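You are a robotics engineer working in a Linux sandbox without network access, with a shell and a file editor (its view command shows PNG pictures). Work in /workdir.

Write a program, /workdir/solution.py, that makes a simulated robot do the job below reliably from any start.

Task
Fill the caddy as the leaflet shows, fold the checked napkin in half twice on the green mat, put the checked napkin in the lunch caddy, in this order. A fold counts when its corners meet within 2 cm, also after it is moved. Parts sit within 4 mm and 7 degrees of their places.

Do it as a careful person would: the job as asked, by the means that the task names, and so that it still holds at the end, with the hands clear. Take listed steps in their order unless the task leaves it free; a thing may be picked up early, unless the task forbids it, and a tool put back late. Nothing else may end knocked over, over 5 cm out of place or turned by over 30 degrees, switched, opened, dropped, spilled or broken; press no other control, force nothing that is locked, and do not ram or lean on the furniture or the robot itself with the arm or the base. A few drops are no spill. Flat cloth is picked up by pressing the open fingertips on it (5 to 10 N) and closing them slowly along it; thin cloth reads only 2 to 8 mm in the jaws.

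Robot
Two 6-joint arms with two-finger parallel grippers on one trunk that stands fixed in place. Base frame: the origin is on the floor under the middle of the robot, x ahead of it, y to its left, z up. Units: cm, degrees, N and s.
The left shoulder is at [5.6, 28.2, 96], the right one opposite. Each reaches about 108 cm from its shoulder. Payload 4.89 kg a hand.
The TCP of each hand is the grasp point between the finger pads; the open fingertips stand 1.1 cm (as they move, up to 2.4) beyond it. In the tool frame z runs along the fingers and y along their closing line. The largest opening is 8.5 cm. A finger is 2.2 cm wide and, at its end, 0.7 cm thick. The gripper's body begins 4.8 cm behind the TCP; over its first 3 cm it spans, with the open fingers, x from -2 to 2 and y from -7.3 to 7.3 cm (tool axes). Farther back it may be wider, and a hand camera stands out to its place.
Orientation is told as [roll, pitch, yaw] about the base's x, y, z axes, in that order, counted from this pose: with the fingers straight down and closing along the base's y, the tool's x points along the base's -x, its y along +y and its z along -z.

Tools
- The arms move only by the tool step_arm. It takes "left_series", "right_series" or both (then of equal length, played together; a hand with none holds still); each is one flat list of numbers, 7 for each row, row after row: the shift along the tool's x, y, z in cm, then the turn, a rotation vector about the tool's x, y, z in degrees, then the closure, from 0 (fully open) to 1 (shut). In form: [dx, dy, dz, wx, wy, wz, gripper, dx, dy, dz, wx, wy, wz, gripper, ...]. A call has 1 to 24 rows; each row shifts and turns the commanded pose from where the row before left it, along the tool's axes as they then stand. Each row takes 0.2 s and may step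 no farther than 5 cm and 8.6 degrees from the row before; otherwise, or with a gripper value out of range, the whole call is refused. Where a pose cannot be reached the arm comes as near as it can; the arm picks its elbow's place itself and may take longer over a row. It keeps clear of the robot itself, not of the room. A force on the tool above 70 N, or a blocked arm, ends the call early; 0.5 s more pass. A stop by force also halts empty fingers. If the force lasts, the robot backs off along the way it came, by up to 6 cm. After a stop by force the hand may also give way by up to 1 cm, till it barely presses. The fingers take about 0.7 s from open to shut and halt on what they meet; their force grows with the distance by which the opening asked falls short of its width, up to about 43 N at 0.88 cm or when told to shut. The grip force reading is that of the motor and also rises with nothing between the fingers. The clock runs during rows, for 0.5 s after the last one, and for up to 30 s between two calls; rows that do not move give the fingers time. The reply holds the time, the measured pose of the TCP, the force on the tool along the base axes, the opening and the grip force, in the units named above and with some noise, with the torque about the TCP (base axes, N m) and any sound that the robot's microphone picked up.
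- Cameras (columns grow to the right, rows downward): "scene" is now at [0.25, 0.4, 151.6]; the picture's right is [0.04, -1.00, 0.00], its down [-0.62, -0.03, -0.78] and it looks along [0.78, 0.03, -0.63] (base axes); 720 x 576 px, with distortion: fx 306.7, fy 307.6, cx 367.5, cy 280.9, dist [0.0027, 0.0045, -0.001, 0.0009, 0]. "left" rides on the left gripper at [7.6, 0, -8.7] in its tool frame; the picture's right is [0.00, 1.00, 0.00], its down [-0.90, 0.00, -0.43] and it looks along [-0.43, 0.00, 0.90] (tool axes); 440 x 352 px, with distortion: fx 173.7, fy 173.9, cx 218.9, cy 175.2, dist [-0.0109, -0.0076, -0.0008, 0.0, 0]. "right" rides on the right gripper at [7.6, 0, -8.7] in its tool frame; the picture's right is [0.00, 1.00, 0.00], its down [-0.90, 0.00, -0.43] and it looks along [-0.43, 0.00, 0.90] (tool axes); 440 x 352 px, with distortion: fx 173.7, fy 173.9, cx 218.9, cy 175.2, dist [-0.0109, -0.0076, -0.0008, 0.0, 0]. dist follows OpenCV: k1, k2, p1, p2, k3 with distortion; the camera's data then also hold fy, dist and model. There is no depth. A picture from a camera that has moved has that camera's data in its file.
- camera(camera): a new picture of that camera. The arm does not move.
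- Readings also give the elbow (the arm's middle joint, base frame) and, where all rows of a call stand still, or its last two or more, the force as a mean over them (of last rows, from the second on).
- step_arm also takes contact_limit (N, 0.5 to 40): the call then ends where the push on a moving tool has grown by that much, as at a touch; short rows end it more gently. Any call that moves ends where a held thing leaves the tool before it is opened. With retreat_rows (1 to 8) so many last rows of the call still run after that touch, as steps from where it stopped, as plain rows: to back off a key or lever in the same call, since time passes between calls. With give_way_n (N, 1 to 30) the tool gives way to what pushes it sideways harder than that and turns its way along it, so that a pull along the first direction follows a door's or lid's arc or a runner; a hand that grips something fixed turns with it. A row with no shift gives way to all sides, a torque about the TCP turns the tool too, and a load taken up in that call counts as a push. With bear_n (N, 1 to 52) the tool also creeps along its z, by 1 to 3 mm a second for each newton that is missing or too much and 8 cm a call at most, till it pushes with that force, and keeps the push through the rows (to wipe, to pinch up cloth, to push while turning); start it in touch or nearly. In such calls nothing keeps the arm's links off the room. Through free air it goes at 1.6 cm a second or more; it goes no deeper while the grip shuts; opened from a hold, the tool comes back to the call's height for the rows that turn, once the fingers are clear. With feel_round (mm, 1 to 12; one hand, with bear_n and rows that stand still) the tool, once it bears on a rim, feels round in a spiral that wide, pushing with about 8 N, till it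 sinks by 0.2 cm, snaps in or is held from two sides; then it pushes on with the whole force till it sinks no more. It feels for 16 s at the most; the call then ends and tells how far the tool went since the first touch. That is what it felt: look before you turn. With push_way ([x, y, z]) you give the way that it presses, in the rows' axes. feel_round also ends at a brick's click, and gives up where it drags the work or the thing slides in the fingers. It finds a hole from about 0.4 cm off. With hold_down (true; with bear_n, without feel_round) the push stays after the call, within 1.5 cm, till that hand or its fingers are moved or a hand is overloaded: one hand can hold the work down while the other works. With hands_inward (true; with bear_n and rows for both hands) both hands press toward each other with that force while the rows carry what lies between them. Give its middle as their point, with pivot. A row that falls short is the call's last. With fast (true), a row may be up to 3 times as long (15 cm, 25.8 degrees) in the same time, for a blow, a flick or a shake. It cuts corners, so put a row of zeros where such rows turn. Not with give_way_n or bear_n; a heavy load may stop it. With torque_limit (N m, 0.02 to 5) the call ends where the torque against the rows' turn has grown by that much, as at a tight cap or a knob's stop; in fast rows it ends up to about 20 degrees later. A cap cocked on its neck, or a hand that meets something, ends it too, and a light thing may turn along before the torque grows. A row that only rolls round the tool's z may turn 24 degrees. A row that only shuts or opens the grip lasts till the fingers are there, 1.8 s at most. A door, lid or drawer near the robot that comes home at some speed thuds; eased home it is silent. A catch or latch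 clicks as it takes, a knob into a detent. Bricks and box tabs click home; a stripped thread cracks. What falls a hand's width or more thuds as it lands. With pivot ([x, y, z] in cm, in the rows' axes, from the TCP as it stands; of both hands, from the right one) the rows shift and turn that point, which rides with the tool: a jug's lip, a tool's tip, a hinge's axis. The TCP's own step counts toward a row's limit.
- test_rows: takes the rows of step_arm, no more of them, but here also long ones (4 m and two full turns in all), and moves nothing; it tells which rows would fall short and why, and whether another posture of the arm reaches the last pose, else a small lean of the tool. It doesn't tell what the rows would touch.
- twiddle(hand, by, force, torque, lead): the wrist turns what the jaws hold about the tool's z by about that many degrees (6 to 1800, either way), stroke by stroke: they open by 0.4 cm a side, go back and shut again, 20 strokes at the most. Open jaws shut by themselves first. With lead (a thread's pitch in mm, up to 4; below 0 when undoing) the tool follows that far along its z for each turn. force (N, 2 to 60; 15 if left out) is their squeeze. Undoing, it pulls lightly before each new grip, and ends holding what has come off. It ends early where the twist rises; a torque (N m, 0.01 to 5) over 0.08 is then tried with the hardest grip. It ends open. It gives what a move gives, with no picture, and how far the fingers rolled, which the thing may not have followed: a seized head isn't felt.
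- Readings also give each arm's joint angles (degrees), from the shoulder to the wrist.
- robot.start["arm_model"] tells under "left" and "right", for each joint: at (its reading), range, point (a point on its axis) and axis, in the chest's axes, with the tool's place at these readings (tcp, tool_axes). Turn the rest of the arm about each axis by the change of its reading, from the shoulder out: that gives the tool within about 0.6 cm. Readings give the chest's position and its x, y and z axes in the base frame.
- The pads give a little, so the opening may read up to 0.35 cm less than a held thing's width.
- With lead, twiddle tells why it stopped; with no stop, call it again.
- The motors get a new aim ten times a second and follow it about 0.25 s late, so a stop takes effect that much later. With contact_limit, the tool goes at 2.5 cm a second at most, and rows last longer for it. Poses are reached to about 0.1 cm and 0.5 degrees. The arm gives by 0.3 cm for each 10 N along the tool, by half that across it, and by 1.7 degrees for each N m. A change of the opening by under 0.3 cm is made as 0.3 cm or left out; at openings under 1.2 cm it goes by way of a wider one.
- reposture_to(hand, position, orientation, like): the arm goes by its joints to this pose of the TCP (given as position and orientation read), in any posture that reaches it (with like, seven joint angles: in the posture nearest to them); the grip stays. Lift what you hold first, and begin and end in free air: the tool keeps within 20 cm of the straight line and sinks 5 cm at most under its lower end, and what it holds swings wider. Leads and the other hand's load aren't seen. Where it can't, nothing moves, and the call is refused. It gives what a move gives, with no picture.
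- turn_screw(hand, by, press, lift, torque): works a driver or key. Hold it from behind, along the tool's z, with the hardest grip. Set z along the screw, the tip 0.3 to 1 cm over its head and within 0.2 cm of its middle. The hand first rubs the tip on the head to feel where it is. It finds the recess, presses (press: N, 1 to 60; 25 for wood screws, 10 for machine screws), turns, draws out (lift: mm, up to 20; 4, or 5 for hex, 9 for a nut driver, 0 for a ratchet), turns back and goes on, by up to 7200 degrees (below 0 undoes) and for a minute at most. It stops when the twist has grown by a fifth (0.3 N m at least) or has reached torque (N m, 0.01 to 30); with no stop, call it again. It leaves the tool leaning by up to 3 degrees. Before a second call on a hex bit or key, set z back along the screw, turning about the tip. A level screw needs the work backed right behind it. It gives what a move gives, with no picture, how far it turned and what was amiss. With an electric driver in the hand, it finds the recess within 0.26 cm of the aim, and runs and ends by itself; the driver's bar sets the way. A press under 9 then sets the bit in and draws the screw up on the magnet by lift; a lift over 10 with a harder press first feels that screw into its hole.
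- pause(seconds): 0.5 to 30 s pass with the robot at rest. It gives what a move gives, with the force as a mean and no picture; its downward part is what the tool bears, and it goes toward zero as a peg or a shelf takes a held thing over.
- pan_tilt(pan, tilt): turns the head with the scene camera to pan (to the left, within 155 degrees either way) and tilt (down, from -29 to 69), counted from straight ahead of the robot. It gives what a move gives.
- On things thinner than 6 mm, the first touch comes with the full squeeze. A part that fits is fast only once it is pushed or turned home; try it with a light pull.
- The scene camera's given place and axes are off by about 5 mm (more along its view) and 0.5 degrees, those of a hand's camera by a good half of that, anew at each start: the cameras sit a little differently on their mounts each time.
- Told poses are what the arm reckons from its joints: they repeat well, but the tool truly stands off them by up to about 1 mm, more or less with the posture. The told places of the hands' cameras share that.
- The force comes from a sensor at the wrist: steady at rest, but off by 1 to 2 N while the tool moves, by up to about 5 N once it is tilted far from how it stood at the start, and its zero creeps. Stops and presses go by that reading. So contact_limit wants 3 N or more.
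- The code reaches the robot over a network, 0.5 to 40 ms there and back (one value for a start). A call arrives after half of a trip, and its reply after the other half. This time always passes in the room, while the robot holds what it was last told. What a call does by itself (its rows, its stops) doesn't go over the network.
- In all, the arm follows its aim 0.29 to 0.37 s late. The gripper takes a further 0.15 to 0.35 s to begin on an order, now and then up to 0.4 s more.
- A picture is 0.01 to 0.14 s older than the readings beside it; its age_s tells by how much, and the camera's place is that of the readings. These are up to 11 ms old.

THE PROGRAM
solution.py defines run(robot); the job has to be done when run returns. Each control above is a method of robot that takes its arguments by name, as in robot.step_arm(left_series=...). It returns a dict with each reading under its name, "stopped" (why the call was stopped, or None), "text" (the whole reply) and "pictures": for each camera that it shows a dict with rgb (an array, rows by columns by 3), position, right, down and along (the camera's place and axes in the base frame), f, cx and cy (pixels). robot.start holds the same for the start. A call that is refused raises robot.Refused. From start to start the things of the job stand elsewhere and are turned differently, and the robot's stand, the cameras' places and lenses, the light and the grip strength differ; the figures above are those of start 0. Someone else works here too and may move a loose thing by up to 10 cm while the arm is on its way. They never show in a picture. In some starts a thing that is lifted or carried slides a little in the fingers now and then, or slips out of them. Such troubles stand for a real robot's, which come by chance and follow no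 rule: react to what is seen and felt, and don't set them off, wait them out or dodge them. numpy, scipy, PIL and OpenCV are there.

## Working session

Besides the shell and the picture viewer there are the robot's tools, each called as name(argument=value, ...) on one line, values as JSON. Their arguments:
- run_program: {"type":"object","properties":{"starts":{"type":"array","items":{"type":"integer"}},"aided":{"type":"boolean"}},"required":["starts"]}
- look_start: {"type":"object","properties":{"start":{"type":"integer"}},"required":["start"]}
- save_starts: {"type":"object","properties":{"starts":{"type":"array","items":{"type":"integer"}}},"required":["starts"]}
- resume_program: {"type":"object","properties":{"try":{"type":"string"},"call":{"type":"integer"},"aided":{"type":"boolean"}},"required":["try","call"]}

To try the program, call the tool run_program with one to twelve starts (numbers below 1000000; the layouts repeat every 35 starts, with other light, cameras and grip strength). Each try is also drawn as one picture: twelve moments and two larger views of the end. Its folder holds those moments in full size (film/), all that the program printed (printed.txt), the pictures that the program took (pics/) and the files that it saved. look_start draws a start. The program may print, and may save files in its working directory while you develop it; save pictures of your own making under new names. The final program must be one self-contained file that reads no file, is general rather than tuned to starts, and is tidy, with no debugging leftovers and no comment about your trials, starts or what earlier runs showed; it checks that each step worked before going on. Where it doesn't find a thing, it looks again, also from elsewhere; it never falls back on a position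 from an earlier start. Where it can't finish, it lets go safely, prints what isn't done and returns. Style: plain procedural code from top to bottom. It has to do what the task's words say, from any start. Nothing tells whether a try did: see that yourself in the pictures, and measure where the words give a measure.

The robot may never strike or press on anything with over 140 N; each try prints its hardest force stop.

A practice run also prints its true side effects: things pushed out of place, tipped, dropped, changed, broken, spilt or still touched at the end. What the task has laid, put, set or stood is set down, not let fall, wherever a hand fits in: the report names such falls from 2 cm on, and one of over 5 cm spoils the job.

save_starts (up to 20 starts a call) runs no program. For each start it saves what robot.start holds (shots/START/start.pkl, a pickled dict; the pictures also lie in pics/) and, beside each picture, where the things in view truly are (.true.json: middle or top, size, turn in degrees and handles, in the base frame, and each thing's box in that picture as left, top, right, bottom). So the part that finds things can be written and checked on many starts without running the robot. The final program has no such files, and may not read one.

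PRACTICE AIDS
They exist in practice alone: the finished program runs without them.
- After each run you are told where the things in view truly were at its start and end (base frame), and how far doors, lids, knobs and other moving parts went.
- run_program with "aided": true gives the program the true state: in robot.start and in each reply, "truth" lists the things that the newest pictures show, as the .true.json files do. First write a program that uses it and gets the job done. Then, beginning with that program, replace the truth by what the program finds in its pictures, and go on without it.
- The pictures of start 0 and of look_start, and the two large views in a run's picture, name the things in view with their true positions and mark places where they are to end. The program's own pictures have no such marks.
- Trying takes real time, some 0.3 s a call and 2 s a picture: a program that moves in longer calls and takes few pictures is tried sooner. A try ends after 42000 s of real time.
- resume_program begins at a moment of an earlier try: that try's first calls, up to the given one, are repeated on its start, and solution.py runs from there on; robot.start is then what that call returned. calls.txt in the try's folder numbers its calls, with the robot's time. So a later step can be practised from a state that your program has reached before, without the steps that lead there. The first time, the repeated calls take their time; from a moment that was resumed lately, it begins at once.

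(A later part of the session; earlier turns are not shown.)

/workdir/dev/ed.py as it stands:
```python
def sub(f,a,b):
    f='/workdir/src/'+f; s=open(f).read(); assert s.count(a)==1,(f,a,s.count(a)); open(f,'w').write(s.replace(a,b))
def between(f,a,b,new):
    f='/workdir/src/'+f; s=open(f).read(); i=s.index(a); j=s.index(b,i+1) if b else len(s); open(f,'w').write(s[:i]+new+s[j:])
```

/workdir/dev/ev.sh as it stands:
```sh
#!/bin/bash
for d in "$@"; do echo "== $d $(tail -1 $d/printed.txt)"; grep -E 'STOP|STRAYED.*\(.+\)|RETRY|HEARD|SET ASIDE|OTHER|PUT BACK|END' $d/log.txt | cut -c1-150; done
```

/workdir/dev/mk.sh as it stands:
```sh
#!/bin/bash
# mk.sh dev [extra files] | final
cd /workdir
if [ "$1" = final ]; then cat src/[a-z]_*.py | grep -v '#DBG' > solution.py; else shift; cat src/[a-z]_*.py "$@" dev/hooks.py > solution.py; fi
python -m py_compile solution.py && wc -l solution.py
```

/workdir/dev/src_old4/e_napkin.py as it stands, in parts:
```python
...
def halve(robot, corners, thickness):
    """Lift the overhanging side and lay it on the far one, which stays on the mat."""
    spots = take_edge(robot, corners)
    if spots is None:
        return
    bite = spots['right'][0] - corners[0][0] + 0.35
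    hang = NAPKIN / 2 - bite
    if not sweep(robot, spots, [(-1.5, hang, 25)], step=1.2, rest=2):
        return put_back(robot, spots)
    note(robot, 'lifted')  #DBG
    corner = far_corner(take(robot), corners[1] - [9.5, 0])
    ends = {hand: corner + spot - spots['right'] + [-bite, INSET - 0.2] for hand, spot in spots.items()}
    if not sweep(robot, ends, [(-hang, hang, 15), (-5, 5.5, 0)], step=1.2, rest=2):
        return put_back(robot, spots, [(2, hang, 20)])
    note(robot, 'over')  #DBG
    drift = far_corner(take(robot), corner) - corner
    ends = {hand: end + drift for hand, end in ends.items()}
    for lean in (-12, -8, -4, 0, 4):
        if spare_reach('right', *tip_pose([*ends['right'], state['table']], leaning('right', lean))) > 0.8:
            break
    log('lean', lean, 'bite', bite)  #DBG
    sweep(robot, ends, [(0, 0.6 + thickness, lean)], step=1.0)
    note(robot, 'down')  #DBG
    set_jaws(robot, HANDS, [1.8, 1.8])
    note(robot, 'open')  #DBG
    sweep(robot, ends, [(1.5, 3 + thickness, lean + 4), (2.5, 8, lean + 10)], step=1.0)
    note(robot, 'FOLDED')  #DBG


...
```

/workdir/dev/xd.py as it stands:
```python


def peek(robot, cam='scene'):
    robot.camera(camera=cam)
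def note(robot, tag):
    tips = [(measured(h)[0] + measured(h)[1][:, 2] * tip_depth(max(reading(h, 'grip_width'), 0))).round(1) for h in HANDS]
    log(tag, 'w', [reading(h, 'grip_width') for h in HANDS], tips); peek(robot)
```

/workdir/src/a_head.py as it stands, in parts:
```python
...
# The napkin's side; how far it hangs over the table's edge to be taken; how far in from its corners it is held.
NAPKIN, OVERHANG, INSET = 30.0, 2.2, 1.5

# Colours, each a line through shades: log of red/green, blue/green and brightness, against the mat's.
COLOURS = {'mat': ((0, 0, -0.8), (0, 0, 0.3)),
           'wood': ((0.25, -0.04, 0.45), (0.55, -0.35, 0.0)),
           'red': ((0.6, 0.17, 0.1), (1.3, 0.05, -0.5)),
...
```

```bash
cd /workdir; python dev/t32.py runs/034_*; dev/ev.sh runs/034_*; for s in 511 513 517; do echo == $s; grep -A1 -E "far corner| step w| over w|FOLDED" runs/034_start$s/log.txt | grep -v '^--' | cut -c1-150 | uniq | head -52; done
```

```text
511 [-0.2 -0.5 -1.0 -0.2] [-0.1  0.4 -0.4  0.0  0.1  0.4  0.4  0.8] [ 0.4 -0.3  0.6  0.2  0.0 -0.4 -0.2 -0.9  0.9]
513 [-0.6 -0.3 -1.0  0.0] [-0.6  0.1 -0.5 -0.1  0.1  0.7  0.0  0.9] [ 0.8  0.1  0.7  0.6  0.0 -0.6  0.1 -1.1  1.4]
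517 [-0.3 -0.4 -1.6  0.2] [-0.1  0.3 -0.1 -0.4  0.2  0.5  0.2  1.2] [ 0.3  0.0  0.1  0.7 -0.2 -0.5  0.0 -1.2  1.3]
1down mean [-2.87 -0.37 -3.57  0.10] sd [ 0.33  0.05  0.09  0.22]
1fold mean [-0.37 -0.40 -1.20 -0.00] sd [ 0.17  0.08  0.28  0.16]
2down mean [-2.70  0.30 -2.63 -0.17  0.10  0.53  0.03  1.00] sd [ 0.28  0.00  0.29  0.17  0.08  0.12  0.05  0.16]
2fold mean [-0.27  0.27 -0.33 -0.17  0.13  0.53  0.20  0.97] sd [ 0.24  0.12  0.17  0.17  0.05  0.12  0.16  0.17]
3taken mean [ 0.20 -0.20  0.27  0.47 -0.10 -0.40 -0.17 -1.07  1.13] sd [ 0.22  0.08  0.19  0.21  0.08  0.08  0.12  0.12  0.11]
3stowed mean [ 0.50 -0.07  0.47  0.50 -0.07 -0.50 -0.03 -1.07  1.22] sd [ 0.22  0.17  0.26  0.22  0.09  0.08  0.12  0.12  0.21]
== runs/034_start511 Done.
278  491.2 END real 1238.39
== runs/034_start513 Done.
279  479.9 END real 1206.68
== runs/034_start517 Done.
292  514.1 END real 1274.20
== 511
170  324.7 far corner 76.77 2.98 49 36
171  329.1 over w (0.17 0.17) ([69.6 31.4 79.4] [69.5  4.2 79.4])
172  329.1    true napkin ((69.60 32.70 81.50) (69.60 3.00 81.80) (77.30 3.10 74.00) (76.70 33.10 74.00)) top 81.80 open 0.58 pairs 10.34 10.96 all 31
173  329.1 far corner 77.12 2.98 51 38
174  332.0 step w (0.17 0.17) ([75.1 31.3 74.9] [75.3  4.1 75. ])
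175  332.0    true napkin ((75.60 32.70 77.00) (75.80 3.00 77.30) (78.60 2.90 74.00) (78.10 32.90 74.00)) top 77.30 open 0.52 pairs 3.91 4.33 all 30.1
177  333.6 step w (0.17 0.17) ([74.5 31.4 74.9] [74.4  4.2 75. ])
178  333.6    true napkin ((74.90 32.80 77.00) (74.90 3.10 77.30) (78.50 3.20 74.00) (77.30 33.10 74.00)) top 77.30 open 0.52 pairs 3.85 4.88 all 30.2
180  335.1 step w (0.17 0.17) ([74.4 31.3 75. ] [74.3  4.1 74.9])
181  335.1    true napkin ((74.80 32.70 77.00) (74.80 3.00 77.30) (78.50 3.10 74.00) (77.30 33.00 74.00)) top 77.30 open 0.52 pairs 3.92 4.96 all 30.2
185  339.5 FOLDED w (1.75 1.85) ([76.9 31.4 81.9] [76.9  4.2 82. ])
186  339.5    true napkin ((77.20 32.60 74.10) (77.50 2.90 74.10) (78.50 3.10 74.00) (77.40 33.10 74.00)) top 75.20 open 0.52 pairs 0.55 1.02 all 30.2
218  393.3 far corner 76.79 6.04 48 35
219  397.6 over w (0.17 0.17) ([69.6 19.5 79.4] [69.6  7.3 79.5])
220  397.6    true napkin ((76.50 6.40 74.10) (69.70 6.90 81.80) (69.60 6.00 81.50) (76.80 6.00 74.00)) top 81.80 open 0.27 pairs 0.51 0.95 all 10.59
221  397.6 far corner 76.69 5.89 50 37
222  400.6 step w (0.17 0.17) ([74.8 19.4 75.3] [74.9  7.1 75.4])
223  400.6    true napkin ((77.90 6.20 74.10) (75.40 6.60 77.60) (75.30 5.70 77.40) (77.80 5.70 74.00)) top 77.70 open 0.26 pairs 0.52 0.93 all 4.42
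224  400.6 far corner 77.79 5.59 27 38
225  402.1 step w (0.17 0.17) ([75.1 19.1 75.4] [75.1  6.8 75.4])
226  402.1    true napkin ((78.10 6.00 74.10) (75.60 6.30 77.60) (75.50 5.50 77.40) (78.10 5.60 74.00)) top 77.70 open 0.26 pairs 0.41 0.83 all 4.44
228  403.7 step w (0.17 0.17) ([75.1 19.1 75.3] [75.1  6.8 75.4])
229  403.7    true napkin ((78.10 6.00 74.10) (75.60 6.30 77.60) (75.50 5.50 77.40) (78.10 5.60 74.00)) top 77.60 open 0.26 pairs 0.41 0.83 all 4.44
233  407.9 FOLDED w (1.75 1.75) ([77.5 19.1 82. ] [77.5  6.7 82. ])
234  407.9    true napkin ((78.10 6.00 74.00) (78.00 6.40 74.30) (77.60 5.60 74.50) (78.00 5.60 74.00)) top 77.30 open 0.26 pairs 0.41 0.92 all 0.92
267  472.9 over w (0.19 0.19) ([82.3 -6.6 92.7] [ 82.2 -19.4  92.6])
268  472.9    true napkin ((81.70 -5.80 94.30) (81.80 -6.10 94.10) (81.90 -5.10 93.80) (81.70 -5.40 94.20)) top 94.40 open 0.06 pairs 0.41 1.05 all 1.
== 513
171  317.6 far corner 76.78 3.32 49 36
172  321.6 over w (0.17 0.17) ([69.2 31.6 79.5] [69.4  4.5 79.5])
173  321.6    true napkin ((69.30 32.80 82.20) (69.40 3.60 82.20) (77.10 3.40 74.00) (76.70 33.40 74.00)) top 82.20 open 0.57 pairs 11.06 11.25 all 31
174  321.6 far corner 76.98 3.32 51 38
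175  324.5 step w (0.17 0.17) ([74.8 31.7 75. ] [74.8  4.5 75. ])
176  324.5    true napkin ((75.40 32.90 77.60) (75.40 3.70 77.60) (78.10 3.30 74.00) (77.80 33.30 74.00)) top 77.60 open 0.53 pairs 4.35 4.52 all 30.0
178  326.0 step w (0.17 0.17) ([73.9 31.7 75.1] [73.9  4.5 75.1])
179  326.0    true napkin ((74.50 32.90 77.70) (74.50 3.60 77.70) (78.00 3.30 74.00) (77.80 33.30 74.00)) top 77.70 open 0.53 pairs 4.97 5.10 all 30.1
181  327.5 step w (0.17 0.17) ([73.9 31.7 75. ] [73.9  4.6 75. ])
182  327.5    true napkin ((74.50 32.90 77.60) (74.50 3.70 77.60) (78.00 3.30 74.00) (77.80 33.30 74.00)) top 77.60 open 0.53 pairs 4.90 5.04 all 30.0
186  331.5 FOLDED w (1.75 1.85) ([76.5 31.7 82. ] [76.4  4.5 82. ])
187  331.5    true napkin ((77.20 33.00 74.10) (77.00 3.30 74.50) (78.00 3.30 74.00) (77.80 33.30 74.00)) top 75.30 open 0.53 pairs 0.68 1.12 all 30.0
219  384.3 far corner 76.33 6.32 46 33
220  388.5 over w (0.17 0.17) ([69.3 20.  79.5] [69.3  7.5 79.4])
221  388.5    true napkin ((76.30 7.10 74.10) (69.30 7.30 81.70) (69.30 6.30 81.70) (76.30 6.40 74.00)) top 81.70 open 0.28 pairs 0.71 1.00 all 10.45
222  388.5 far corner 76.23 6.32 50 37
223  391.4 step w (0.17 0.17) ([74.5 20.  75.4] [74.6  7.4 75.4])
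224  391.4    true napkin ((77.60 6.90 74.00) (75.10 7.20 77.60) (75.00 6.20 77.60) (77.40 6.30 74.00)) top 77.60 open 0.25 pairs 0.63 1.00 all 4.50
225  391.4 far corner 77.33 6.17 21 36
226  392.8 step w (0.17 0.17) ([73.7 20.  75.4] [73.6  7.5 75.4])
227  392.8    true napkin ((77.20 7.00 74.00) (74.10 7.30 77.60) (74.10 6.30 77.60) (77.10 6.30 74.00)) top 77.60 open 0.26 pairs 0.71 1.00 all 4.80
229  394.3 step w (0.17 0.17) ([73.7 20.  75.5] [73.6  7.5 75.4])
230  394.3    true napkin ((77.20 7.00 74.00) (74.10 7.30 77.60) (74.10 6.30 77.60) (77.10 6.30 74.00)) top 77.60 open 0.26 pairs 0.71 1.00 all 4.80
234  398.3 FOLDED w (1.75 1.75) ([76.1 20.  82. ] [76.1  7.5 82.1])
235  398.3    true napkin ((77.20 7.00 74.00) (76.60 7.10 74.20) (76.60 6.20 74.10) (77.10 6.30 74.00)) top 77.50 open 0.26 pairs 0.71 0.91 all 1.00
268  461.6 over w (0.19 0.19) ([82.4 -6.7 92.7] [ 82.4 -19.1  92.8])
269  461.6    true napkin ((81.80 -6.10 94.30) (82.00 -6.20 93.70) (82.00 -5.10 93.70) (81.80 -5.60 94.20)) top 94.40 open 0.07 pairs 0.51 1.10 all 1.
== 517
172  329.0 far corner 76.85 2.83 48 35
173  333.3 over w (0.17 0.17) ([70.2 31.1 79.6] [70.   4.  79.5])
174  333.3    true napkin ((70.20 32.40 81.90) (70.00 2.70 81.10) (76.90 3.10 74.00) (76.20 33.10 74.00)) top 81.90 open 0.53 pairs 9.94 9.91 all 31.8
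175  333.3 far corner 76.75 2.83 49 36
176  336.1 step w (0.17 0.17) ([75.3 31.2 75.1] [75.4  4.1 75.1])
177  336.1    true napkin ((75.80 32.40 77.30) (75.70 2.70 76.60) (78.40 2.70 74.00) (78.20 32.70 74.00)) top 77.30 open 0.52 pairs 4.09 3.75 all 30.2
178  336.1 far corner 80.10 2.38 16 26
179  337.6 step w (0.17 0.17) ([74.5 31.  75.1] [74.5  4.  75.1])
180  337.6    true napkin ((75.00 32.20 77.30) (74.80 2.70 76.60) (78.30 2.70 74.00) (77.80 32.70 74.00)) top 77.30 open 0.53 pairs 4.36 4.36 all 30.2
181  337.6 far corner 79.43 2.38 18 30
182  339.0 step w (0.17 0.17) ([74.5 31.1 75.1] [74.5  4.  75.1])
183  339.0    true napkin ((75.00 32.30 77.30) (74.80 2.70 76.60) (78.30 2.70 74.00) (77.80 32.70 74.00)) top 77.30 open 0.53 pairs 4.35 4.36 all 30.2
187  343.1 FOLDED w (1.85 1.85) ([76.9 31.1 82.1] [77.   4.  82.1])
188  343.1    true napkin ((77.50 32.30 74.10) (76.70 2.90 75.90) (78.30 2.70 74.00) (77.80 32.70 74.00)) top 75.90 open 0.53 pairs 0.51 2.49 all 30.0
220  396.6 far corner 76.55 5.83 47 34
221  400.9 over w (0.17 0.17) ([69.8 19.4 79.6] [69.8  7.1 79.6])
222  400.9    true napkin ((76.20 6.50 74.10) (69.80 7.00 81.40) (69.70 5.80 81.30) (76.30 6.20 74.00)) top 81.70 open 0.29 pairs 0.33 1.21 all 9.88
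223  400.9 far corner 76.45 5.91 49 36
224  403.8 step w (0.17 0.17) ([75.1 19.5 75.5] [75.1  7.1 75.5])
225  403.8    true napkin ((77.00 6.70 74.40) (75.50 7.00 77.20) (75.40 5.80 77.10) (76.80 6.20 74.00)) top 77.60 open 0.25 pairs 0.67 1.21 all 3.55
226  403.8 far corner 76.95 5.91 18 36
227  405.3 step w (0.17 0.17) ([74.2 19.4 75.5] [74.1  7.1 75.5])
228  405.3    true napkin ((77.00 6.70 74.50) (74.40 6.90 77.20) (74.40 5.70 77.10) (76.80 6.20 74.00)) top 77.60 open 0.25 pairs 0.73 1.20 all 4.06
229  405.3 far corner 76.95 5.91 24 34
230  406.8 step w (0.17 0.17) ([74.1 19.4 75.6] [74.2  7.1 75.5])
231  406.8    true napkin ((77.00 6.70 74.60) (74.50 7.00 77.20) (74.50 5.80 77.10) (76.80 6.20 74.00)) top 77.60 open 0.26 pairs 0.81 1.20 all 4.02
235  411.0 FOLDED w (1.76 1.76) ([76.7 19.5 82. ] [76.7  7.1 82.1])
236  411.0    true napkin ((77.00 6.70 74.00) (76.90 7.00 74.10) (76.70 5.80 74.00) (76.80 6.20 74.00)) top 76.80 open 0.26 pairs 0.54 1.22 all 1.22
281  495.8 over w (0.21 0.21) ([82.5 -6.5 92.8] [ 82.5 -19.5  92.9])
282  495.8    true napkin ((81.70 -6.10 95.00) (81.80 -6.30 94.90) (81.80 -5.00 94.80) (81.80 -5.70 94.80)) top 95.00 open 0.07 pairs 0.46 1.30 all 1.
```

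```bash
cd /workdir; cp dev/src_old4/e_napkin.py src/e_napkin.py; python - <<'E'
exec(open('/workdir/dev/ed.py').read())
sub('e_napkin.py',"+ [-bite, INSET - 0.2] for","+ [CREEP - bite, INSET - 0.1] for")
sub('a_head.py',"""NAPKIN, OVERHANG, INSET = 30.0, 2.2, 1.5
""","""NAPKIN, OVERHANG, INSET = 30.0, 2.2, 1.5

# The lower layer creeps ahead while a fold is laid down, so the upper one is aimed this far beyond it.
CREEP = 0.6
""")
E
dev/mk.sh dev dev/xd.py
```

```text
1637 solution.py
```

run_program(starts=[518,519,527,530,533,537,538,541,547,551], aided=true)

```text
start 518: the program ran to its end; ended at 536 s after 307 calls; force stops 0; side effects: none; picture: runs/035_start518/film.png
truly, at the start (base frame, cm): salt shaker middle [68.3, -0.3, 77.3], turned -82.0 degrees; pepper shaker middle [86.6, -1.8, 77.3], turned -89.0 degrees; dill shaker middle [80.1, 6.2, 77.3], turned -74.0 degrees; match safe middle [70.9, -44.3, 77.8], turned -77.0 degrees; oil bottle middle [82.0, -34.1, 78.8], turned -117.0 degrees; enamel cup middle [68.6, 9.0, 76.5], turned -72.0 degrees; enamel cup middle [80.1, -1.4, 76.5], turned -84.0 degrees; enamel cup middle [70.7, -35.1, 76.5], turned -99.0 degrees; enamel cup middle [83.3, -42.1, 76.5], turned -124.0 degrees; checked napkin middle [92.0, 23.9, 74.0], its own corners [[77.0, 38.8, 74.2], [77.0, 9.0, 74.0], [107.0, 8.9, 74.0], [107.0, 39.0, 74.0]], 100% lying open; green mat top [102.5, -6.5, 74.0], turned -90.0 degrees; lunch caddy top [74.2, -18.0, 74.6], turned -90.0 degrees; lunch caddy middle [80.5, -18.0, 76.0], turned -90.0 degrees
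truly, at the end (base frame, cm): salt shaker middle [88.5, -10.1, 77.9], turned -82.0 degrees; pepper shaker middle [88.6, -15.3, 77.9], turned -113.0 degrees; dill shaker middle [88.6, -20.8, 77.9], turned -75.0 degrees; match safe middle [88.5, -26.2, 78.4], turned -77.0 degrees; oil bottle middle [94.7, -25.4, 79.4], turned -147.0 degrees; enamel cup middle [94.5, -10.7, 77.1], turned -52.0 degrees; enamel cup middle [94.6, -18.1, 81.2], turned -79.0 degrees; enamel cup middle [94.5, -10.7, 81.2], turned -145.0 degrees; enamel cup middle [94.5, -18.1, 77.1], turned -159.0 degrees; checked napkin middle [74.3, -17.4, 74.9], its own corners [[67.0, -10.7, 74.7], [67.9, -10.6, 74.7], [67.9, -10.2, 75.3], [67.0, -10.4, 74.6]], 26% lying open; green mat top [102.5, -6.5, 74.0], turned -90.0 degrees; lunch caddy top [74.2, -18.0, 74.6], turned -90.0 degrees; lunch caddy middle [80.5, -18.0, 76.0], turned -90.0 degrees; nylon washer middle [94.0, 47.0, 76.9], turned 180.0 degrees; wing nut middle [94.0, 42.0, 76.9], turned -10.0 degrees; axle spacer middle [94.0, 52.0, 76.7], turned 180.0 degrees
Done.

start 519: the program ran to its end; ended at 524 s after 294 calls; force stops 0; side effects: none; picture: runs/035_start519/film.png
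truly, at the start (base frame, cm): salt shaker middle [68.7, 3.3, 77.3], turned -84.0 degrees; pepper shaker middle [90.3, 4.9, 77.3], turned -98.0 degrees; dill shaker middle [82.2, 11.3, 77.3], turned -81.0 degrees; match safe middle [71.0, -39.5, 77.8], turned -79.0 degrees; oil bottle middle [77.6, -28.2, 78.8], turned -84.0 degrees; enamel cup middle [71.1, 11.5, 76.5], turned -86.0 degrees; enamel cup middle [77.7, 4.1, 76.5], turned -96.0 degrees; enamel cup middle [69.3, -29.2, 76.5], turned -81.0 degrees; enamel cup middle [79.6, -35.8, 76.5], turned -75.0 degrees; checked napkin middle [92.0, 28.9, 74.0], its own corners [[77.0, 43.8, 74.2], [77.0, 14.0, 74.0], [107.0, 13.9, 74.0], [107.0, 44.0, 74.0]], 100% lying open; green mat top [102.5, -1.5, 74.0], turned -90.0 degrees; lunch caddy top [74.2, -13.0, 74.6], turned -90.0 degrees; lunch caddy middle [80.5, -13.0, 76.0], turned -90.0 degrees
truly, at the end (base frame, cm): salt shaker middle [88.5, -4.9, 77.9], turned -84.0 degrees; pepper shaker middle [88.4, -10.4, 77.9], turned -99.0 degrees; dill shaker middle [88.4, -15.7, 77.9], turned -81.0 degrees; match safe middle [88.4, -21.0, 78.4], turned -79.0 degrees; oil bottle middle [94.6, -20.4, 79.4], turned -134.0 degrees; enamel cup middle [94.5, -5.7, 77.1], turned -111.0 degrees; enamel cup middle [94.4, -13.1, 81.2], turned -11.0 degrees; enamel cup middle [94.5, -5.7, 81.2], turned -141.0 degrees; enamel cup middle [94.4, -13.1, 77.1], turned -119.0 degrees; checked napkin middle [73.8, -12.5, 75.0], its own corners [[67.0, -5.3, 74.6], [67.3, -6.0, 75.4], [68.0, -5.2, 75.2], [67.1, -5.1, 74.6]], 25% lying open; green mat top [102.5, -1.5, 74.0], turned -90.0 degrees; lunch caddy top [74.2, -13.0, 74.6], turned -90.0 degrees; lunch caddy middle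 [80.5, -13.0, 76.0], turned -90.0 degrees; nylon washer middle [94.0, 52.0, 76.9], turned 180.0 degrees; wing nut middle [94.0, 47.0, 76.9], turned -10.0 degrees; axle spacer middle [94.0, 57.0, 76.7], turned 180.0 degrees
Done.

start 527: the program ran to its end; ended at 546 s after 304 calls; force stops 0; side effects: none; picture: runs/035_start527/film.png
truly, at the start (base frame, cm): salt shaker middle [71.9, 5.8, 77.3], turned -63.0 degrees; pepper shaker middle [88.8, 3.5, 77.3], turned -60.0 degrees; dill shaker middle [81.0, 9.9, 77.3], turned -91.0 degrees; match safe middle [71.5, -39.3, 77.8], turned -76.0 degrees; oil bottle middle [78.9, -33.0, 78.8], turned -93.0 degrees; enamel cup middle [67.6, 14.5, 76.5], turned -117.0 degrees; enamel cup middle [81.5, 3.1, 76.5], turned -95.0 degrees; enamel cup middle [71.8, -32.4, 76.5], turned -104.0 degrees; enamel cup middle [83.4, -39.6, 76.5], turned -91.0 degrees; checked napkin middle [92.0, 28.9, 74.0], its own corners [[77.0, 43.8, 74.2], [77.0, 14.0, 74.0], [107.0, 13.9, 74.0], [107.0, 44.0, 74.0]], 100% lying open; green mat top [102.5, -1.5, 74.0], turned -90.0 degrees; lunch caddy top [74.2, -13.0, 74.6], turned -90.0 degrees; lunch caddy middle [80.5, -13.0, 76.0], turned -90.0 degrees; wing nut middle [94.0, 47.0, 76.9], turned -10.0 degrees; crank handle middle [99.0, 46.9, 77.5], turned 180.0 degrees
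truly, at the end (base frame, cm): salt shaker middle [88.4, -4.9, 77.9], turned -63.0 degrees; pepper shaker middle [88.5, -10.3, 77.9], turned -70.0 degrees; dill shaker middle [88.5, -15.7, 77.9], turned -94.0 degrees; match safe middle [88.5, -21.0, 78.4], turned -77.0 degrees; oil bottle middle [94.6, -20.3, 79.4], turned -93.0 degrees; enamel cup middle [94.5, -13.0, 81.2], turned -161.0 degrees; enamel cup middle [94.4, -5.7, 81.2], turned -141.0 degrees; enamel cup middle [94.6, -13.0, 77.1], turned -45.0 degrees; enamel cup middle [94.4, -5.7, 77.1], turned -151.0 degrees; checked napkin middle [73.7, -12.3, 75.0], its own corners [[66.7, -5.8, 74.8], [67.2, -6.3, 74.9], [67.1, -5.8, 75.2], [66.7, -5.4, 74.6]], 24% lying open; green mat top [102.5, -1.5, 74.0], turned -90.0 degrees; lunch caddy top [74.2, -13.0, 74.6], turned -90.0 degrees; lunch caddy middle [80.5, -13.0, 76.0], turned -90.0 degrees; nylon washer middle [94.0, 52.0, 76.9], turned 180.0 degrees; wing nut middle [94.0, 47.0, 76.9], turned -10.0 degrees; axle spacer middle [94.0, 57.0, 76.7], turned 180.0 degrees
Done.

start 530: the program ran to its end; ended at 510 s after 290 calls; force stops 0; side effects: none; picture: runs/035_start530/film.png
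truly, at the start (base frame, cm): salt shaker middle [67.3, -1.9, 77.3], turned -87.0 degrees; pepper shaker middle [87.7, 0.2, 77.3], turned -71.0 degrees; dill shaker middle [81.9, 5.5, 77.3], turned -106.0 degrees; match safe middle [69.7, -43.7, 77.8], turned -83.0 degrees; oil bottle middle [81.5, -36.4, 78.8], turned -88.0 degrees; enamel cup middle [69.8, 7.2, 76.5], turned -75.0 degrees; enamel cup middle [79.2, -1.2, 76.5], turned -94.0 degrees; enamel cup middle [71.6, -35.8, 76.5], turned -107.0 degrees; enamel cup middle [81.6, -44.9, 76.5], turned -90.0 degrees; checked napkin middle [92.0, 23.9, 74.0], its own corners [[77.0, 38.8, 74.2], [77.0, 9.0, 74.0], [107.0, 8.9, 74.0], [107.0, 39.0, 74.0]], 100% lying open; green mat top [102.5, -6.5, 74.0], turned -90.0 degrees; lunch caddy top [74.2, -18.0, 74.6], turned -90.0 degrees; lunch caddy middle [80.5, -18.0, 76.0], turned -90.0 degrees
truly, at the end (base frame, cm): salt shaker middle [88.5, -10.1, 77.9], turned -125.0 degrees; pepper shaker middle [88.5, -15.4, 77.9], turned -51.0 degrees; dill shaker middle [88.5, -20.7, 77.9], turned -105.0 degrees; match safe middle [88.4, -26.1, 78.4], turned -83.0 degrees; oil bottle middle [94.6, -25.6, 79.4], turned -89.0 degrees; enamel cup middle [94.5, -10.7, 77.1], turned -86.0 degrees; enamel cup middle [94.5, -18.2, 81.2], turned -99.0 degrees; enamel cup middle [94.6, -10.8, 81.2], turned -142.0 degrees; enamel cup middle [94.5, -18.2, 77.1], turned -111.0 degrees; checked napkin middle [73.5, -17.3, 75.2], its own corners [[67.5, -10.7, 76.2], [66.6, -11.4, 76.5], [66.6, -10.8, 76.7], [67.2, -10.5, 76.3]], 24% lying open; green mat top [102.5, -6.5, 74.0], turned -90.0 degrees; lunch caddy top [74.2, -18.0, 74.6], turned -90.0 degrees; lunch caddy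 middle [80.5, -18.0, 76.0], turned -90.0 degrees; nylon washer middle [94.0, 47.0, 76.9], turned 180.0 degrees; wing nut middle [94.0, 42.0, 76.9], turned -10.0 degrees; axle spacer middle [94.0, 52.0, 76.7], turned 180.0 degrees
Done.

start 533: the program ran to its end; ended at 488 s after 277 calls; force stops 0; side effects: none; picture: runs/035_start533/film.png
truly, at the start (base frame, cm): salt shaker middle [73.8, -1.0, 77.3], turned -125.0 degrees; pepper shaker middle [92.8, -0.2, 77.3], turned -104.0 degrees; dill shaker middle [86.4, 5.7, 77.3], turned -121.0 degrees; match safe middle [77.9, -44.0, 77.8], turned -107.0 degrees; oil bottle middle [83.0, -34.0, 78.8], turned -108.0 degrees; enamel cup middle [73.3, 8.7, 76.5], turned -94.0 degrees; enamel cup middle [85.8, -1.7, 76.5], turned -85.0 degrees; enamel cup middle [75.5, -35.1, 76.5], turned -106.0 degrees; enamel cup middle [85.2, -41.0, 76.5], turned -94.0 degrees; checked napkin middle [97.0, 23.9, 74.0], its own corners [[82.0, 38.8, 74.2], [82.0, 9.0, 74.0], [112.0, 8.9, 74.0], [112.0, 39.0, 74.0]], 100% lying open; green mat top [107.5, -6.5, 74.0], turned -90.0 degrees; lunch caddy top [79.2, -18.0, 74.6], turned -90.0 degrees; lunch caddy middle [85.5, -18.0, 76.0], turned -90.0 degrees
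truly, at the end (base frame, cm): salt shaker middle [93.3, -9.8, 77.9], turned -125.0 degrees; pepper shaker middle [93.4, -15.3, 77.9], turned -94.0 degrees; dill shaker middle [93.4, -20.7, 77.9], turned -121.0 degrees; match safe middle [93.5, -26.1, 78.4], turned -107.0 degrees; oil bottle middle [99.6, -25.3, 79.4], turned -138.0 degrees; enamel cup middle [99.5, -10.6, 77.1], turned -84.0 degrees; enamel cup middle [99.5, -10.6, 81.2], turned -135.0 degrees; enamel cup middle [99.5, -17.9, 77.1], turned -151.0 degrees; enamel cup middle [99.5, -18.0, 81.2], turned -109.0 degrees; checked napkin middle [78.5, -17.2, 75.1], its own corners [[71.8, -11.0, 74.6], [71.6, -10.9, 74.7], [71.8, -10.4, 75.0], [72.0, -10.7, 74.6]], 24% lying open; green mat top [107.5, -6.5, 74.0], turned -90.0 degrees; lunch caddy top [79.2, -18.0, 74.6], turned -90.0 degrees; lunch caddy middle [85.5, -18.0, 76.0], turned -90.0 degrees; nylon washer middle [99.0, 47.0, 76.9], turned 180.0 degrees; wing nut middle [99.0, 42.0, 76.9], turned -10.0 degrees; axle spacer middle [99.0, 52.0, 76.7], turned 180.0 degrees
Done.

start 537: the program ran to its end; ended at 490 s after 264 calls; force stops 0; side effects: none; picture: runs/035_start537/film.png
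truly, at the start (base frame, cm): salt shaker middle [73.1, -4.8, 77.3], turned -69.0 degrees; pepper shaker middle [89.5, -5.6, 77.3], turned -111.0 degrees; dill shaker middle [79.4, -0.5, 77.3], turned -105.0 degrees; match safe middle [67.5, -49.8, 77.8], turned -84.0 degrees; oil bottle middle [84.2, -41.2, 78.8], turned -126.0 degrees; enamel cup middle [68.6, 3.9, 76.5], turned -83.0 degrees; enamel cup middle [81.0, -7.1, 76.5], turned -88.0 degrees; enamel cup middle [69.7, -40.9, 76.5], turned -72.0 degrees; enamel cup middle [81.5, -48.9, 76.5], turned -83.0 degrees; checked napkin middle [92.0, 19.0, 74.0], its own corners [[77.0, 33.9, 74.2], [77.0, 4.0, 74.0], [107.0, 4.0, 74.0], [107.0, 34.0, 74.0]], 100% lying open; green mat top [102.5, -11.5, 74.0], turned -90.0 degrees; lunch caddy top [74.2, -23.0, 74.6], turned -90.0 degrees; lunch caddy middle [80.5, -23.0, 76.0], turned -90.0 degrees
truly, at the end (base frame, cm): salt shaker middle [88.4, -14.9, 77.9], turned -70.0 degrees; pepper shaker middle [88.5, -20.3, 77.9], turned -111.0 degrees; dill shaker middle [88.5, -25.7, 77.9], turned -105.0 degrees; match safe middle [88.4, -31.0, 78.4], turned -84.0 degrees; oil bottle middle [94.7, -30.3, 79.4], turned -126.0 degrees; enamel cup middle [94.5, -15.6, 77.1], turned -83.0 degrees; enamel cup middle [94.4, -23.0, 81.2], turned -132.0 degrees; enamel cup middle [94.6, -15.6, 81.2], turned -92.0 degrees; enamel cup middle [94.5, -23.0, 77.1], turned -89.0 degrees; checked napkin middle [73.8, -22.1, 74.9], its own corners [[67.0, -15.6, 74.7], [67.4, -15.8, 74.9], [67.3, -15.4, 75.0], [66.9, -15.2, 74.6]], 25% lying open; green mat top [102.5, -11.5, 74.0], turned -90.0 degrees; lunch caddy top [74.2, -23.0, 74.6], turned -90.0 degrees; lunch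 caddy middle [80.5, -23.0, 76.0], turned -90.0 degrees; nylon washer middle [94.0, 42.0, 76.9], turned 180.0 degrees; wing nut middle [94.0, 37.0, 76.9], turned -10.0 degrees; axle spacer middle [94.0, 47.0, 76.7], turned -180.0 degrees
Done.

start 538: the program ran to its end; ended at 512 s after 291 calls; force stops 0; side effects: none; picture: runs/035_start538/film.png
truly, at the start (base frame, cm): salt shaker middle [67.3, 5.0, 77.3], turned -74.0 degrees; pepper shaker middle [88.3, 5.7, 77.3], turned -108.0 degrees; dill shaker middle [81.3, 11.0, 77.3], turned -87.0 degrees; match safe middle [73.5, -37.9, 77.8], turned -72.0 degrees; oil bottle middle [81.6, -32.5, 78.8], turned -96.0 degrees; enamel cup middle [71.1, 12.8, 76.5], turned -104.0 degrees; enamel cup middle [77.1, 3.7, 76.5], turned -108.0 degrees; enamel cup middle [73.1, -30.7, 76.5], turned -69.0 degrees; enamel cup middle [83.4, -39.7, 76.5], turned -84.0 degrees; checked napkin middle [92.0, 28.9, 74.0], its own corners [[77.0, 43.8, 74.2], [77.0, 14.0, 74.0], [107.0, 13.9, 74.0], [107.0, 44.0, 74.0]], 100% lying open; green mat top [102.5, -1.5, 74.0], turned -90.0 degrees; lunch caddy top [74.2, -13.0, 74.6], turned -90.0 degrees; wing nut middle [94.0, 47.0, 76.9], turned -10.0 degrees; nylon washer middle [94.0, 52.0, 76.9], turned 180.0 degrees; crank handle middle [99.0, 46.9, 77.5], turned 180.0 degrees; lunch caddy middle [80.5, -13.0, 76.0], turned -90.0 degrees
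truly, at the end (base frame, cm): salt shaker middle [88.4, -4.9, 77.9], turned -74.0 degrees; pepper shaker middle [88.4, -10.3, 77.9], turned -103.0 degrees; dill shaker middle [88.5, -15.8, 77.9], turned -88.0 degrees; match safe middle [88.4, -21.2, 78.4], turned -73.0 degrees; oil bottle middle [94.7, -20.5, 79.4], turned -96.0 degrees; enamel cup middle [94.6, -5.7, 77.1], turned -105.0 degrees; enamel cup middle [94.6, -5.6, 81.2], turned -154.0 degrees; enamel cup middle [94.6, -13.0, 77.1], turned -19.0 degrees; enamel cup middle [94.6, -13.1, 81.2], turned -129.0 degrees; checked napkin middle [73.2, -12.6, 74.9], its own corners [[66.5, -5.9, 74.7], [66.7, -6.6, 74.7], [67.0, -5.1, 74.6], [66.5, -5.4, 74.6]], 26% lying open; green mat top [102.5, -1.5, 74.0], turned -90.0 degrees; lunch caddy top [74.2, -13.0, 74.6], turned -90.0 degrees; lunch caddy middle [80.5, -13.0, 76.0], turned -90.0 degrees; nylon washer middle [94.0, 52.0, 76.9], turned 180.0 degrees; wing nut middle [94.0, 47.0, 76.9], turned -10.0 degrees; axle spacer middle [94.0, 57.0, 76.7], turned 180.0 degrees
Done.

start 541: the program ran to its end; ended at 527 s after 300 calls; force stops 0; side effects: none; picture: runs/035_start541/film.png
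truly, at the start (base frame, cm): salt shaker middle [70.7, 6.2, 77.3], turned -82.0 degrees; pepper shaker middle [87.1, 3.4, 77.3], turned -82.0 degrees; dill shaker middle [79.9, 10.9, 77.3], turned -80.0 degrees; match safe middle [70.5, -39.0, 77.8], turned -79.0 degrees; oil bottle middle [82.1, -32.2, 78.8], turned -64.0 degrees; enamel cup middle [72.0, 12.9, 76.5], turned -90.0 degrees; enamel cup middle [80.1, 3.9, 76.5], turned -97.0 degrees; enamel cup middle [70.4, -32.2, 76.5], turned -97.0 degrees; enamel cup middle [81.5, -39.6, 76.5], turned -102.0 degrees; checked napkin middle [92.0, 29.0, 74.0], its own corners [[77.0, 43.9, 74.2], [77.0, 14.0, 74.0], [107.0, 14.0, 74.0], [107.0, 44.0, 74.0]], 100% lying open; green mat top [102.5, -1.5, 74.0], turned -90.0 degrees; lunch caddy top [74.2, -13.0, 74.6], turned -90.0 degrees; wing nut middle [94.0, 47.0, 76.9], turned -10.0 degrees
truly, at the end (base frame, cm): salt shaker middle [88.4, -5.0, 77.9], turned -82.0 degrees; pepper shaker middle [88.4, -10.4, 77.9], turned -110.0 degrees; dill shaker middle [88.6, -15.7, 77.9], turned -80.0 degrees; match safe middle [88.5, -21.1, 78.4], turned -80.0 degrees; oil bottle middle [94.7, -20.5, 79.4], turned -64.0 degrees; enamel cup middle [94.6, -13.1, 77.1], turned -91.0 degrees; enamel cup middle [94.6, -13.2, 81.2], turned -100.0 degrees; enamel cup middle [94.5, -5.7, 81.2], turned -36.0 degrees; enamel cup middle [94.6, -5.7, 77.1], turned -137.0 degrees; checked napkin middle [73.7, -12.4, 74.9], its own corners [[67.4, -5.5, 74.7], [66.9, -5.3, 74.7], [67.0, -5.0, 75.2], [67.1, -5.3, 74.6]], 26% lying open; green mat top [102.5, -1.5, 74.0], turned -90.0 degrees; lunch caddy top [74.2, -13.0, 74.6], turned -90.0 degrees; lunch caddy middle [80.5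, -13.0, 76.0], turned -90.0 degrees; nylon washer middle [94.0, 52.0, 76.9], turned 180.0 degrees; wing nut middle [94.0, 47.0, 76.9], turned -10.0 degrees; axle spacer middle [94.0, 57.0, 76.7], turned -180.0 degrees
Done.

start 547: the program ran to its end; ended at 527 s after 295 calls; force stops 0; side effects: none; picture: runs/035_start547/film.png
truly, at the start (base frame, cm): salt shaker middle [70.2, 9.0, 77.3], turned -87.0 degrees; pepper shaker middle [91.0, 8.1, 77.3], turned -67.0 degrees; dill shaker middle [78.2, 16.5, 77.3], turned -81.0 degrees; match safe middle [72.1, -34.9, 77.8], turned -68.0 degrees; oil bottle middle [78.9, -24.9, 78.8], turned -104.0 degrees; enamel cup middle [70.4, 20.7, 76.5], turned -99.0 degrees; enamel cup middle [80.2, 9.1, 76.5], turned -90.0 degrees; enamel cup middle [69.7, -26.6, 76.5], turned -86.0 degrees; enamel cup middle [81.9, -33.4, 76.5], turned -81.0 degrees; checked napkin middle [92.0, 33.9, 74.0], its own corners [[77.0, 48.8, 74.2], [77.0, 19.0, 74.0], [107.0, 18.9, 74.0], [107.0, 49.0, 74.0]], 100% lying open; green mat top [102.5, 3.5, 74.0], turned -90.0 degrees; lunch caddy top [74.2, -8.0, 74.6], turned -90.0 degrees; lunch caddy middle [80.5, -8.0, 76.0], turned -90.0 degrees; wing nut middle [94.0, 52.0, 76.9], turned -10.0 degrees; nylon washer middle [94.0, 57.0, 76.9], turned 180.0 degrees; crank handle middle [99.0, 51.9, 77.5], turned 180.0 degrees
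truly, at the end (base frame, cm): salt shaker middle [88.5, 0.1, 77.9], turned -87.0 degrees; pepper shaker middle [88.3, -5.3, 77.9], turned -56.0 degrees; dill shaker middle [88.4, -10.6, 77.9], turned -81.0 degrees; match safe middle [88.3, -16.1, 78.4], turned -68.0 degrees; oil bottle middle [94.5, -15.3, 79.4], turned -104.0 degrees; enamel cup middle [94.5, -0.6, 77.1], turned -98.0 degrees; enamel cup middle [94.4, -8.0, 81.2], turned -96.0 degrees; enamel cup middle [94.4, -8.0, 77.1], turned -75.0 degrees; enamel cup middle [94.4, -0.6, 81.2], turned -116.0 degrees; checked napkin middle [73.5, -7.1, 75.0], its own corners [[66.5, -0.4, 74.6], [66.7, -1.1, 74.9], [66.9, -0.3, 75.0], [66.6, -0.2, 74.6]], 25% lying open; green mat top [102.5, 3.5, 74.0], turned -90.0 degrees; lunch caddy top [74.2, -8.0, 74.6], turned -90.0 degrees; lunch caddy middle [80.5, -8.0, 76.0], turned -90.0 degrees; nylon washer middle [94.0, 57.0, 76.9], turned 180.0 degrees; wing nut middle [94.0, 52.0, 76.9], turned -10.0 degrees; axle spacer middle [94.0, 62.0, 76.7], turned 180.0 degrees
Done.

start 551: the program ran to its end; ended at 460 s after 266 calls; force stops 0; side effects: none; picture: runs/035_start551/film.png
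truly, at the start (base frame, cm): salt shaker middle [66.9, 6.5, 77.3], turned -105.0 degrees; pepper shaker middle [90.9, 2.9, 77.3], turned -80.0 degrees; dill shaker middle [76.4, 9.5, 77.3], turned -83.0 degrees; match safe middle [71.0, -40.0, 77.8], turned -90.0 degrees; oil bottle middle [81.7, -30.2, 78.8], turned -102.0 degrees; enamel cup middle [67.9, 15.4, 76.5], turned -57.0 degrees; enamel cup middle [77.7, 3.3, 76.5], turned -90.0 degrees; enamel cup middle [71.1, -32.7, 76.5], turned -77.0 degrees; enamel cup middle [80.6, -37.8, 76.5], turned -114.0 degrees; checked napkin middle [92.0, 28.9, 74.0], its own corners [[77.0, 43.8, 74.2], [77.0, 14.0, 74.0], [107.0, 13.9, 74.0], [107.0, 44.0, 74.0]], 100% lying open; green mat top [102.5, -1.5, 74.0], turned -90.0 degrees; lunch caddy top [74.2, -13.0, 74.6], turned -90.0 degrees; lunch caddy middle [80.5, -13.0, 76.0], turned -90.0 degrees; wing nut middle [94.0, 47.0, 76.9], turned -10.0 degrees; nylon washer middle [94.0, 52.0, 76.9], turned 180.0 degrees; crank handle middle [99.0, 46.9, 77.5], turned 180.0 degrees
truly, at the end (base frame, cm): salt shaker middle [88.5, -5.0, 77.9], turned -106.0 degrees; pepper shaker middle [88.5, -10.4, 77.9], turned -66.0 degrees; dill shaker middle [88.5, -15.7, 77.9], turned -82.0 degrees; match safe middle [88.5, -21.1, 78.4], turned -90.0 degrees; oil bottle middle [94.6, -20.3, 79.4], turned -102.0 degrees; enamel cup middle [94.6, -5.7, 77.1], turned -82.0 degrees; enamel cup middle [94.6, -13.0, 81.2], turned -115.0 degrees; enamel cup middle [94.5, -5.7, 81.2], turned -23.0 degrees; enamel cup middle [94.6, -13.1, 77.1], turned -139.0 degrees; checked napkin middle [74.2, -12.4, 75.1], its own corners [[67.4, -5.4, 75.6], [67.3, -6.1, 75.5], [68.0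, -5.1, 75.4], [67.3, -5.3, 74.6]], 25% lying open; green mat top [102.5, -1.5, 74.0], turned -90.0 degrees; lunch caddy top [74.2, -13.0, 74.6], turned -90.0 degrees; lunch caddy middle [80.5, -13.0, 76.0], turned -90.0 degrees; nylon washer middle [94.0, 52.0, 76.9], turned 180.0 degrees; wing nut middle [94.0, 47.0, 76.9], turned -10.0 degrees; axle spacer middle [94.0, 57.0, 76.7], turned 180.0 degrees
Done.
```

```bash
cd /workdir; python dev/t32.py runs/035_*; dev/ev.sh runs/035_*
```

```text
518 [-0.2 -0.1 -0.3  0.2] [-0.7  0.0 -0.6  0.0  0.1  0.3  0.0  0.3] [ 0.9  0.1  0.9  0.2  0.0 -0.3  0.0 -0.4  1.2]
519 [-0.1 -0.2 -0.5  0.0] [ 0.2  0.9 -0.4  0.6  0.0  0.3  0.6  0.6] [ 0.3 -0.7  0.9 -0.1 -0.1 -0.2 -0.7 -0.8  1.2]
527 [-0.5 -0.3 -0.5  0.1] [-0.3  0.4 -0.7  0.6 -0.1  0.6  0.3  0.4] [ 0.5 -0.5  0.4 -0.4  0.0 -0.4  0.1 -0.5  1.1]
530 [-0.5 -0.1 -0.4  0.1] [ 0.8  0.4  0.8  0.3  0.1  0.4  0.1  0.5] [-0.9 -0.7 -0.6 -0.3  0.3 -0.2  0.0 -0.6  1.2]
533 [-0.1 -0.1 -0.3  0.1] [ 0.1  0.0  0.1  0.2  0.3  0.4  0.3  0.2] [-0.2  0.1 -0.2  0.3 -0.2 -0.3 -0.2 -0.5  0.7]
537 [-0.2 -0.5 -0.6  0.2] [-0.4  0.0 -0.2  0.3  0.2  0.7  0.0  0.4] [ 0.4 -0.2  0.4 -0.2  0.1 -0.4  0.1 -0.4  0.8]
538 [-0.4 -0.3 -1.3  0.5] [-0.1  0.8 -0.2  0.4  0.0  0.5  0.1  0.9] [ 0.2 -0.7  0.5  0.3  0.0 -0.5 -0.3 -1.5  1.5]
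541 [-0.4 -0.2 -0.3  0.1] [ 0.6 -0.3  0.7  0.0  0.1  0.4  0.0  0.1] [-0.5  0.2 -0.1  0.3  0.3 -0.2 -0.1 -0.3  0.8]
547 [-0.2 -0.2 -0.4  0.0] [ 0.1  0.7 -0.1  0.7  0.1  0.3  0.3  0.3] [ 0.2 -0.7  0.3 -0.1 -0.1 -0.2 -0.2 -0.8  1.0]
551 [-0.3 -0.1 -0.4  0.1] [ 0.3  0.7  0.2  0.6  0.1  0.3  0.2  0.4] [-0.1 -0.7  0.7  0.2  0.1 -0.1 -0.7 -1.0  1.2]
1down mean [-2.51 -0.24 -2.54  0.21] sd [ 0.09  0.11  0.13  0.08]
1fold mean [-0.29 -0.21 -0.50  0.14] sd [ 0.14  0.12  0.28  0.14]
2down mean [-2.00  0.41 -1.92  0.39  0.08  0.42 -0.00  0.44] sd [ 0.40  0.38  0.42  0.28  0.11  0.18  0.04  0.17]
2fold mean [ 0.06  0.36 -0.04  0.37  0.09  0.42  0.19  0.41] sd [ 0.43  0.39  0.48  0.24  0.10  0.13  0.18  0.21]
3taken mean [-0.01 -0.24  0.07  0.05 -0.08 -0.30 -0.16 -0.59  0.90] sd [ 0.36  0.39  0.36  0.24  0.06  0.14  0.16  0.30  0.19]
3stowed mean [ 0.08 -0.38  0.32  0.02  0.04 -0.28 -0.20 -0.68  1.07] sd [ 0.49  0.37  0.46  0.26  0.16  0.12  0.28  0.34  0.23]
== runs/035_start518 Done.
307  536.0 END real 1599.04
== runs/035_start519 Done.
 43   75.0 RETRY cup
294  523.6 END real 1531.45
== runs/035_start527 Done.
 23   37.5 STOP stopped in row 7 (right hand): the held thing left the tool; the commanded pose is now the measured one
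 24   37.5 RETRY cup
 90  169.7 RETRY cup
304  545.9 END real 1633.17
== runs/035_start530 Done.
 63  111.7 RETRY cup
290  510.3 END real 1547.89
== runs/035_start533 Done.
277  488.3 END real 1603.28
== runs/035_start537 Done.
264  490.0 END real 1569.64
== runs/035_start538 Done.
 22   33.1 RETRY cup
291  511.8 END real 1618.61
== runs/035_start541 Done.
 48   78.4 RETRY cup
300  526.8 END real 1634.59
== runs/035_start547 Done.
124  227.2 RETRY dill
295  526.6 END real 1640.32
== runs/035_start551 Done.
266  460.1 END real 1450.37
```

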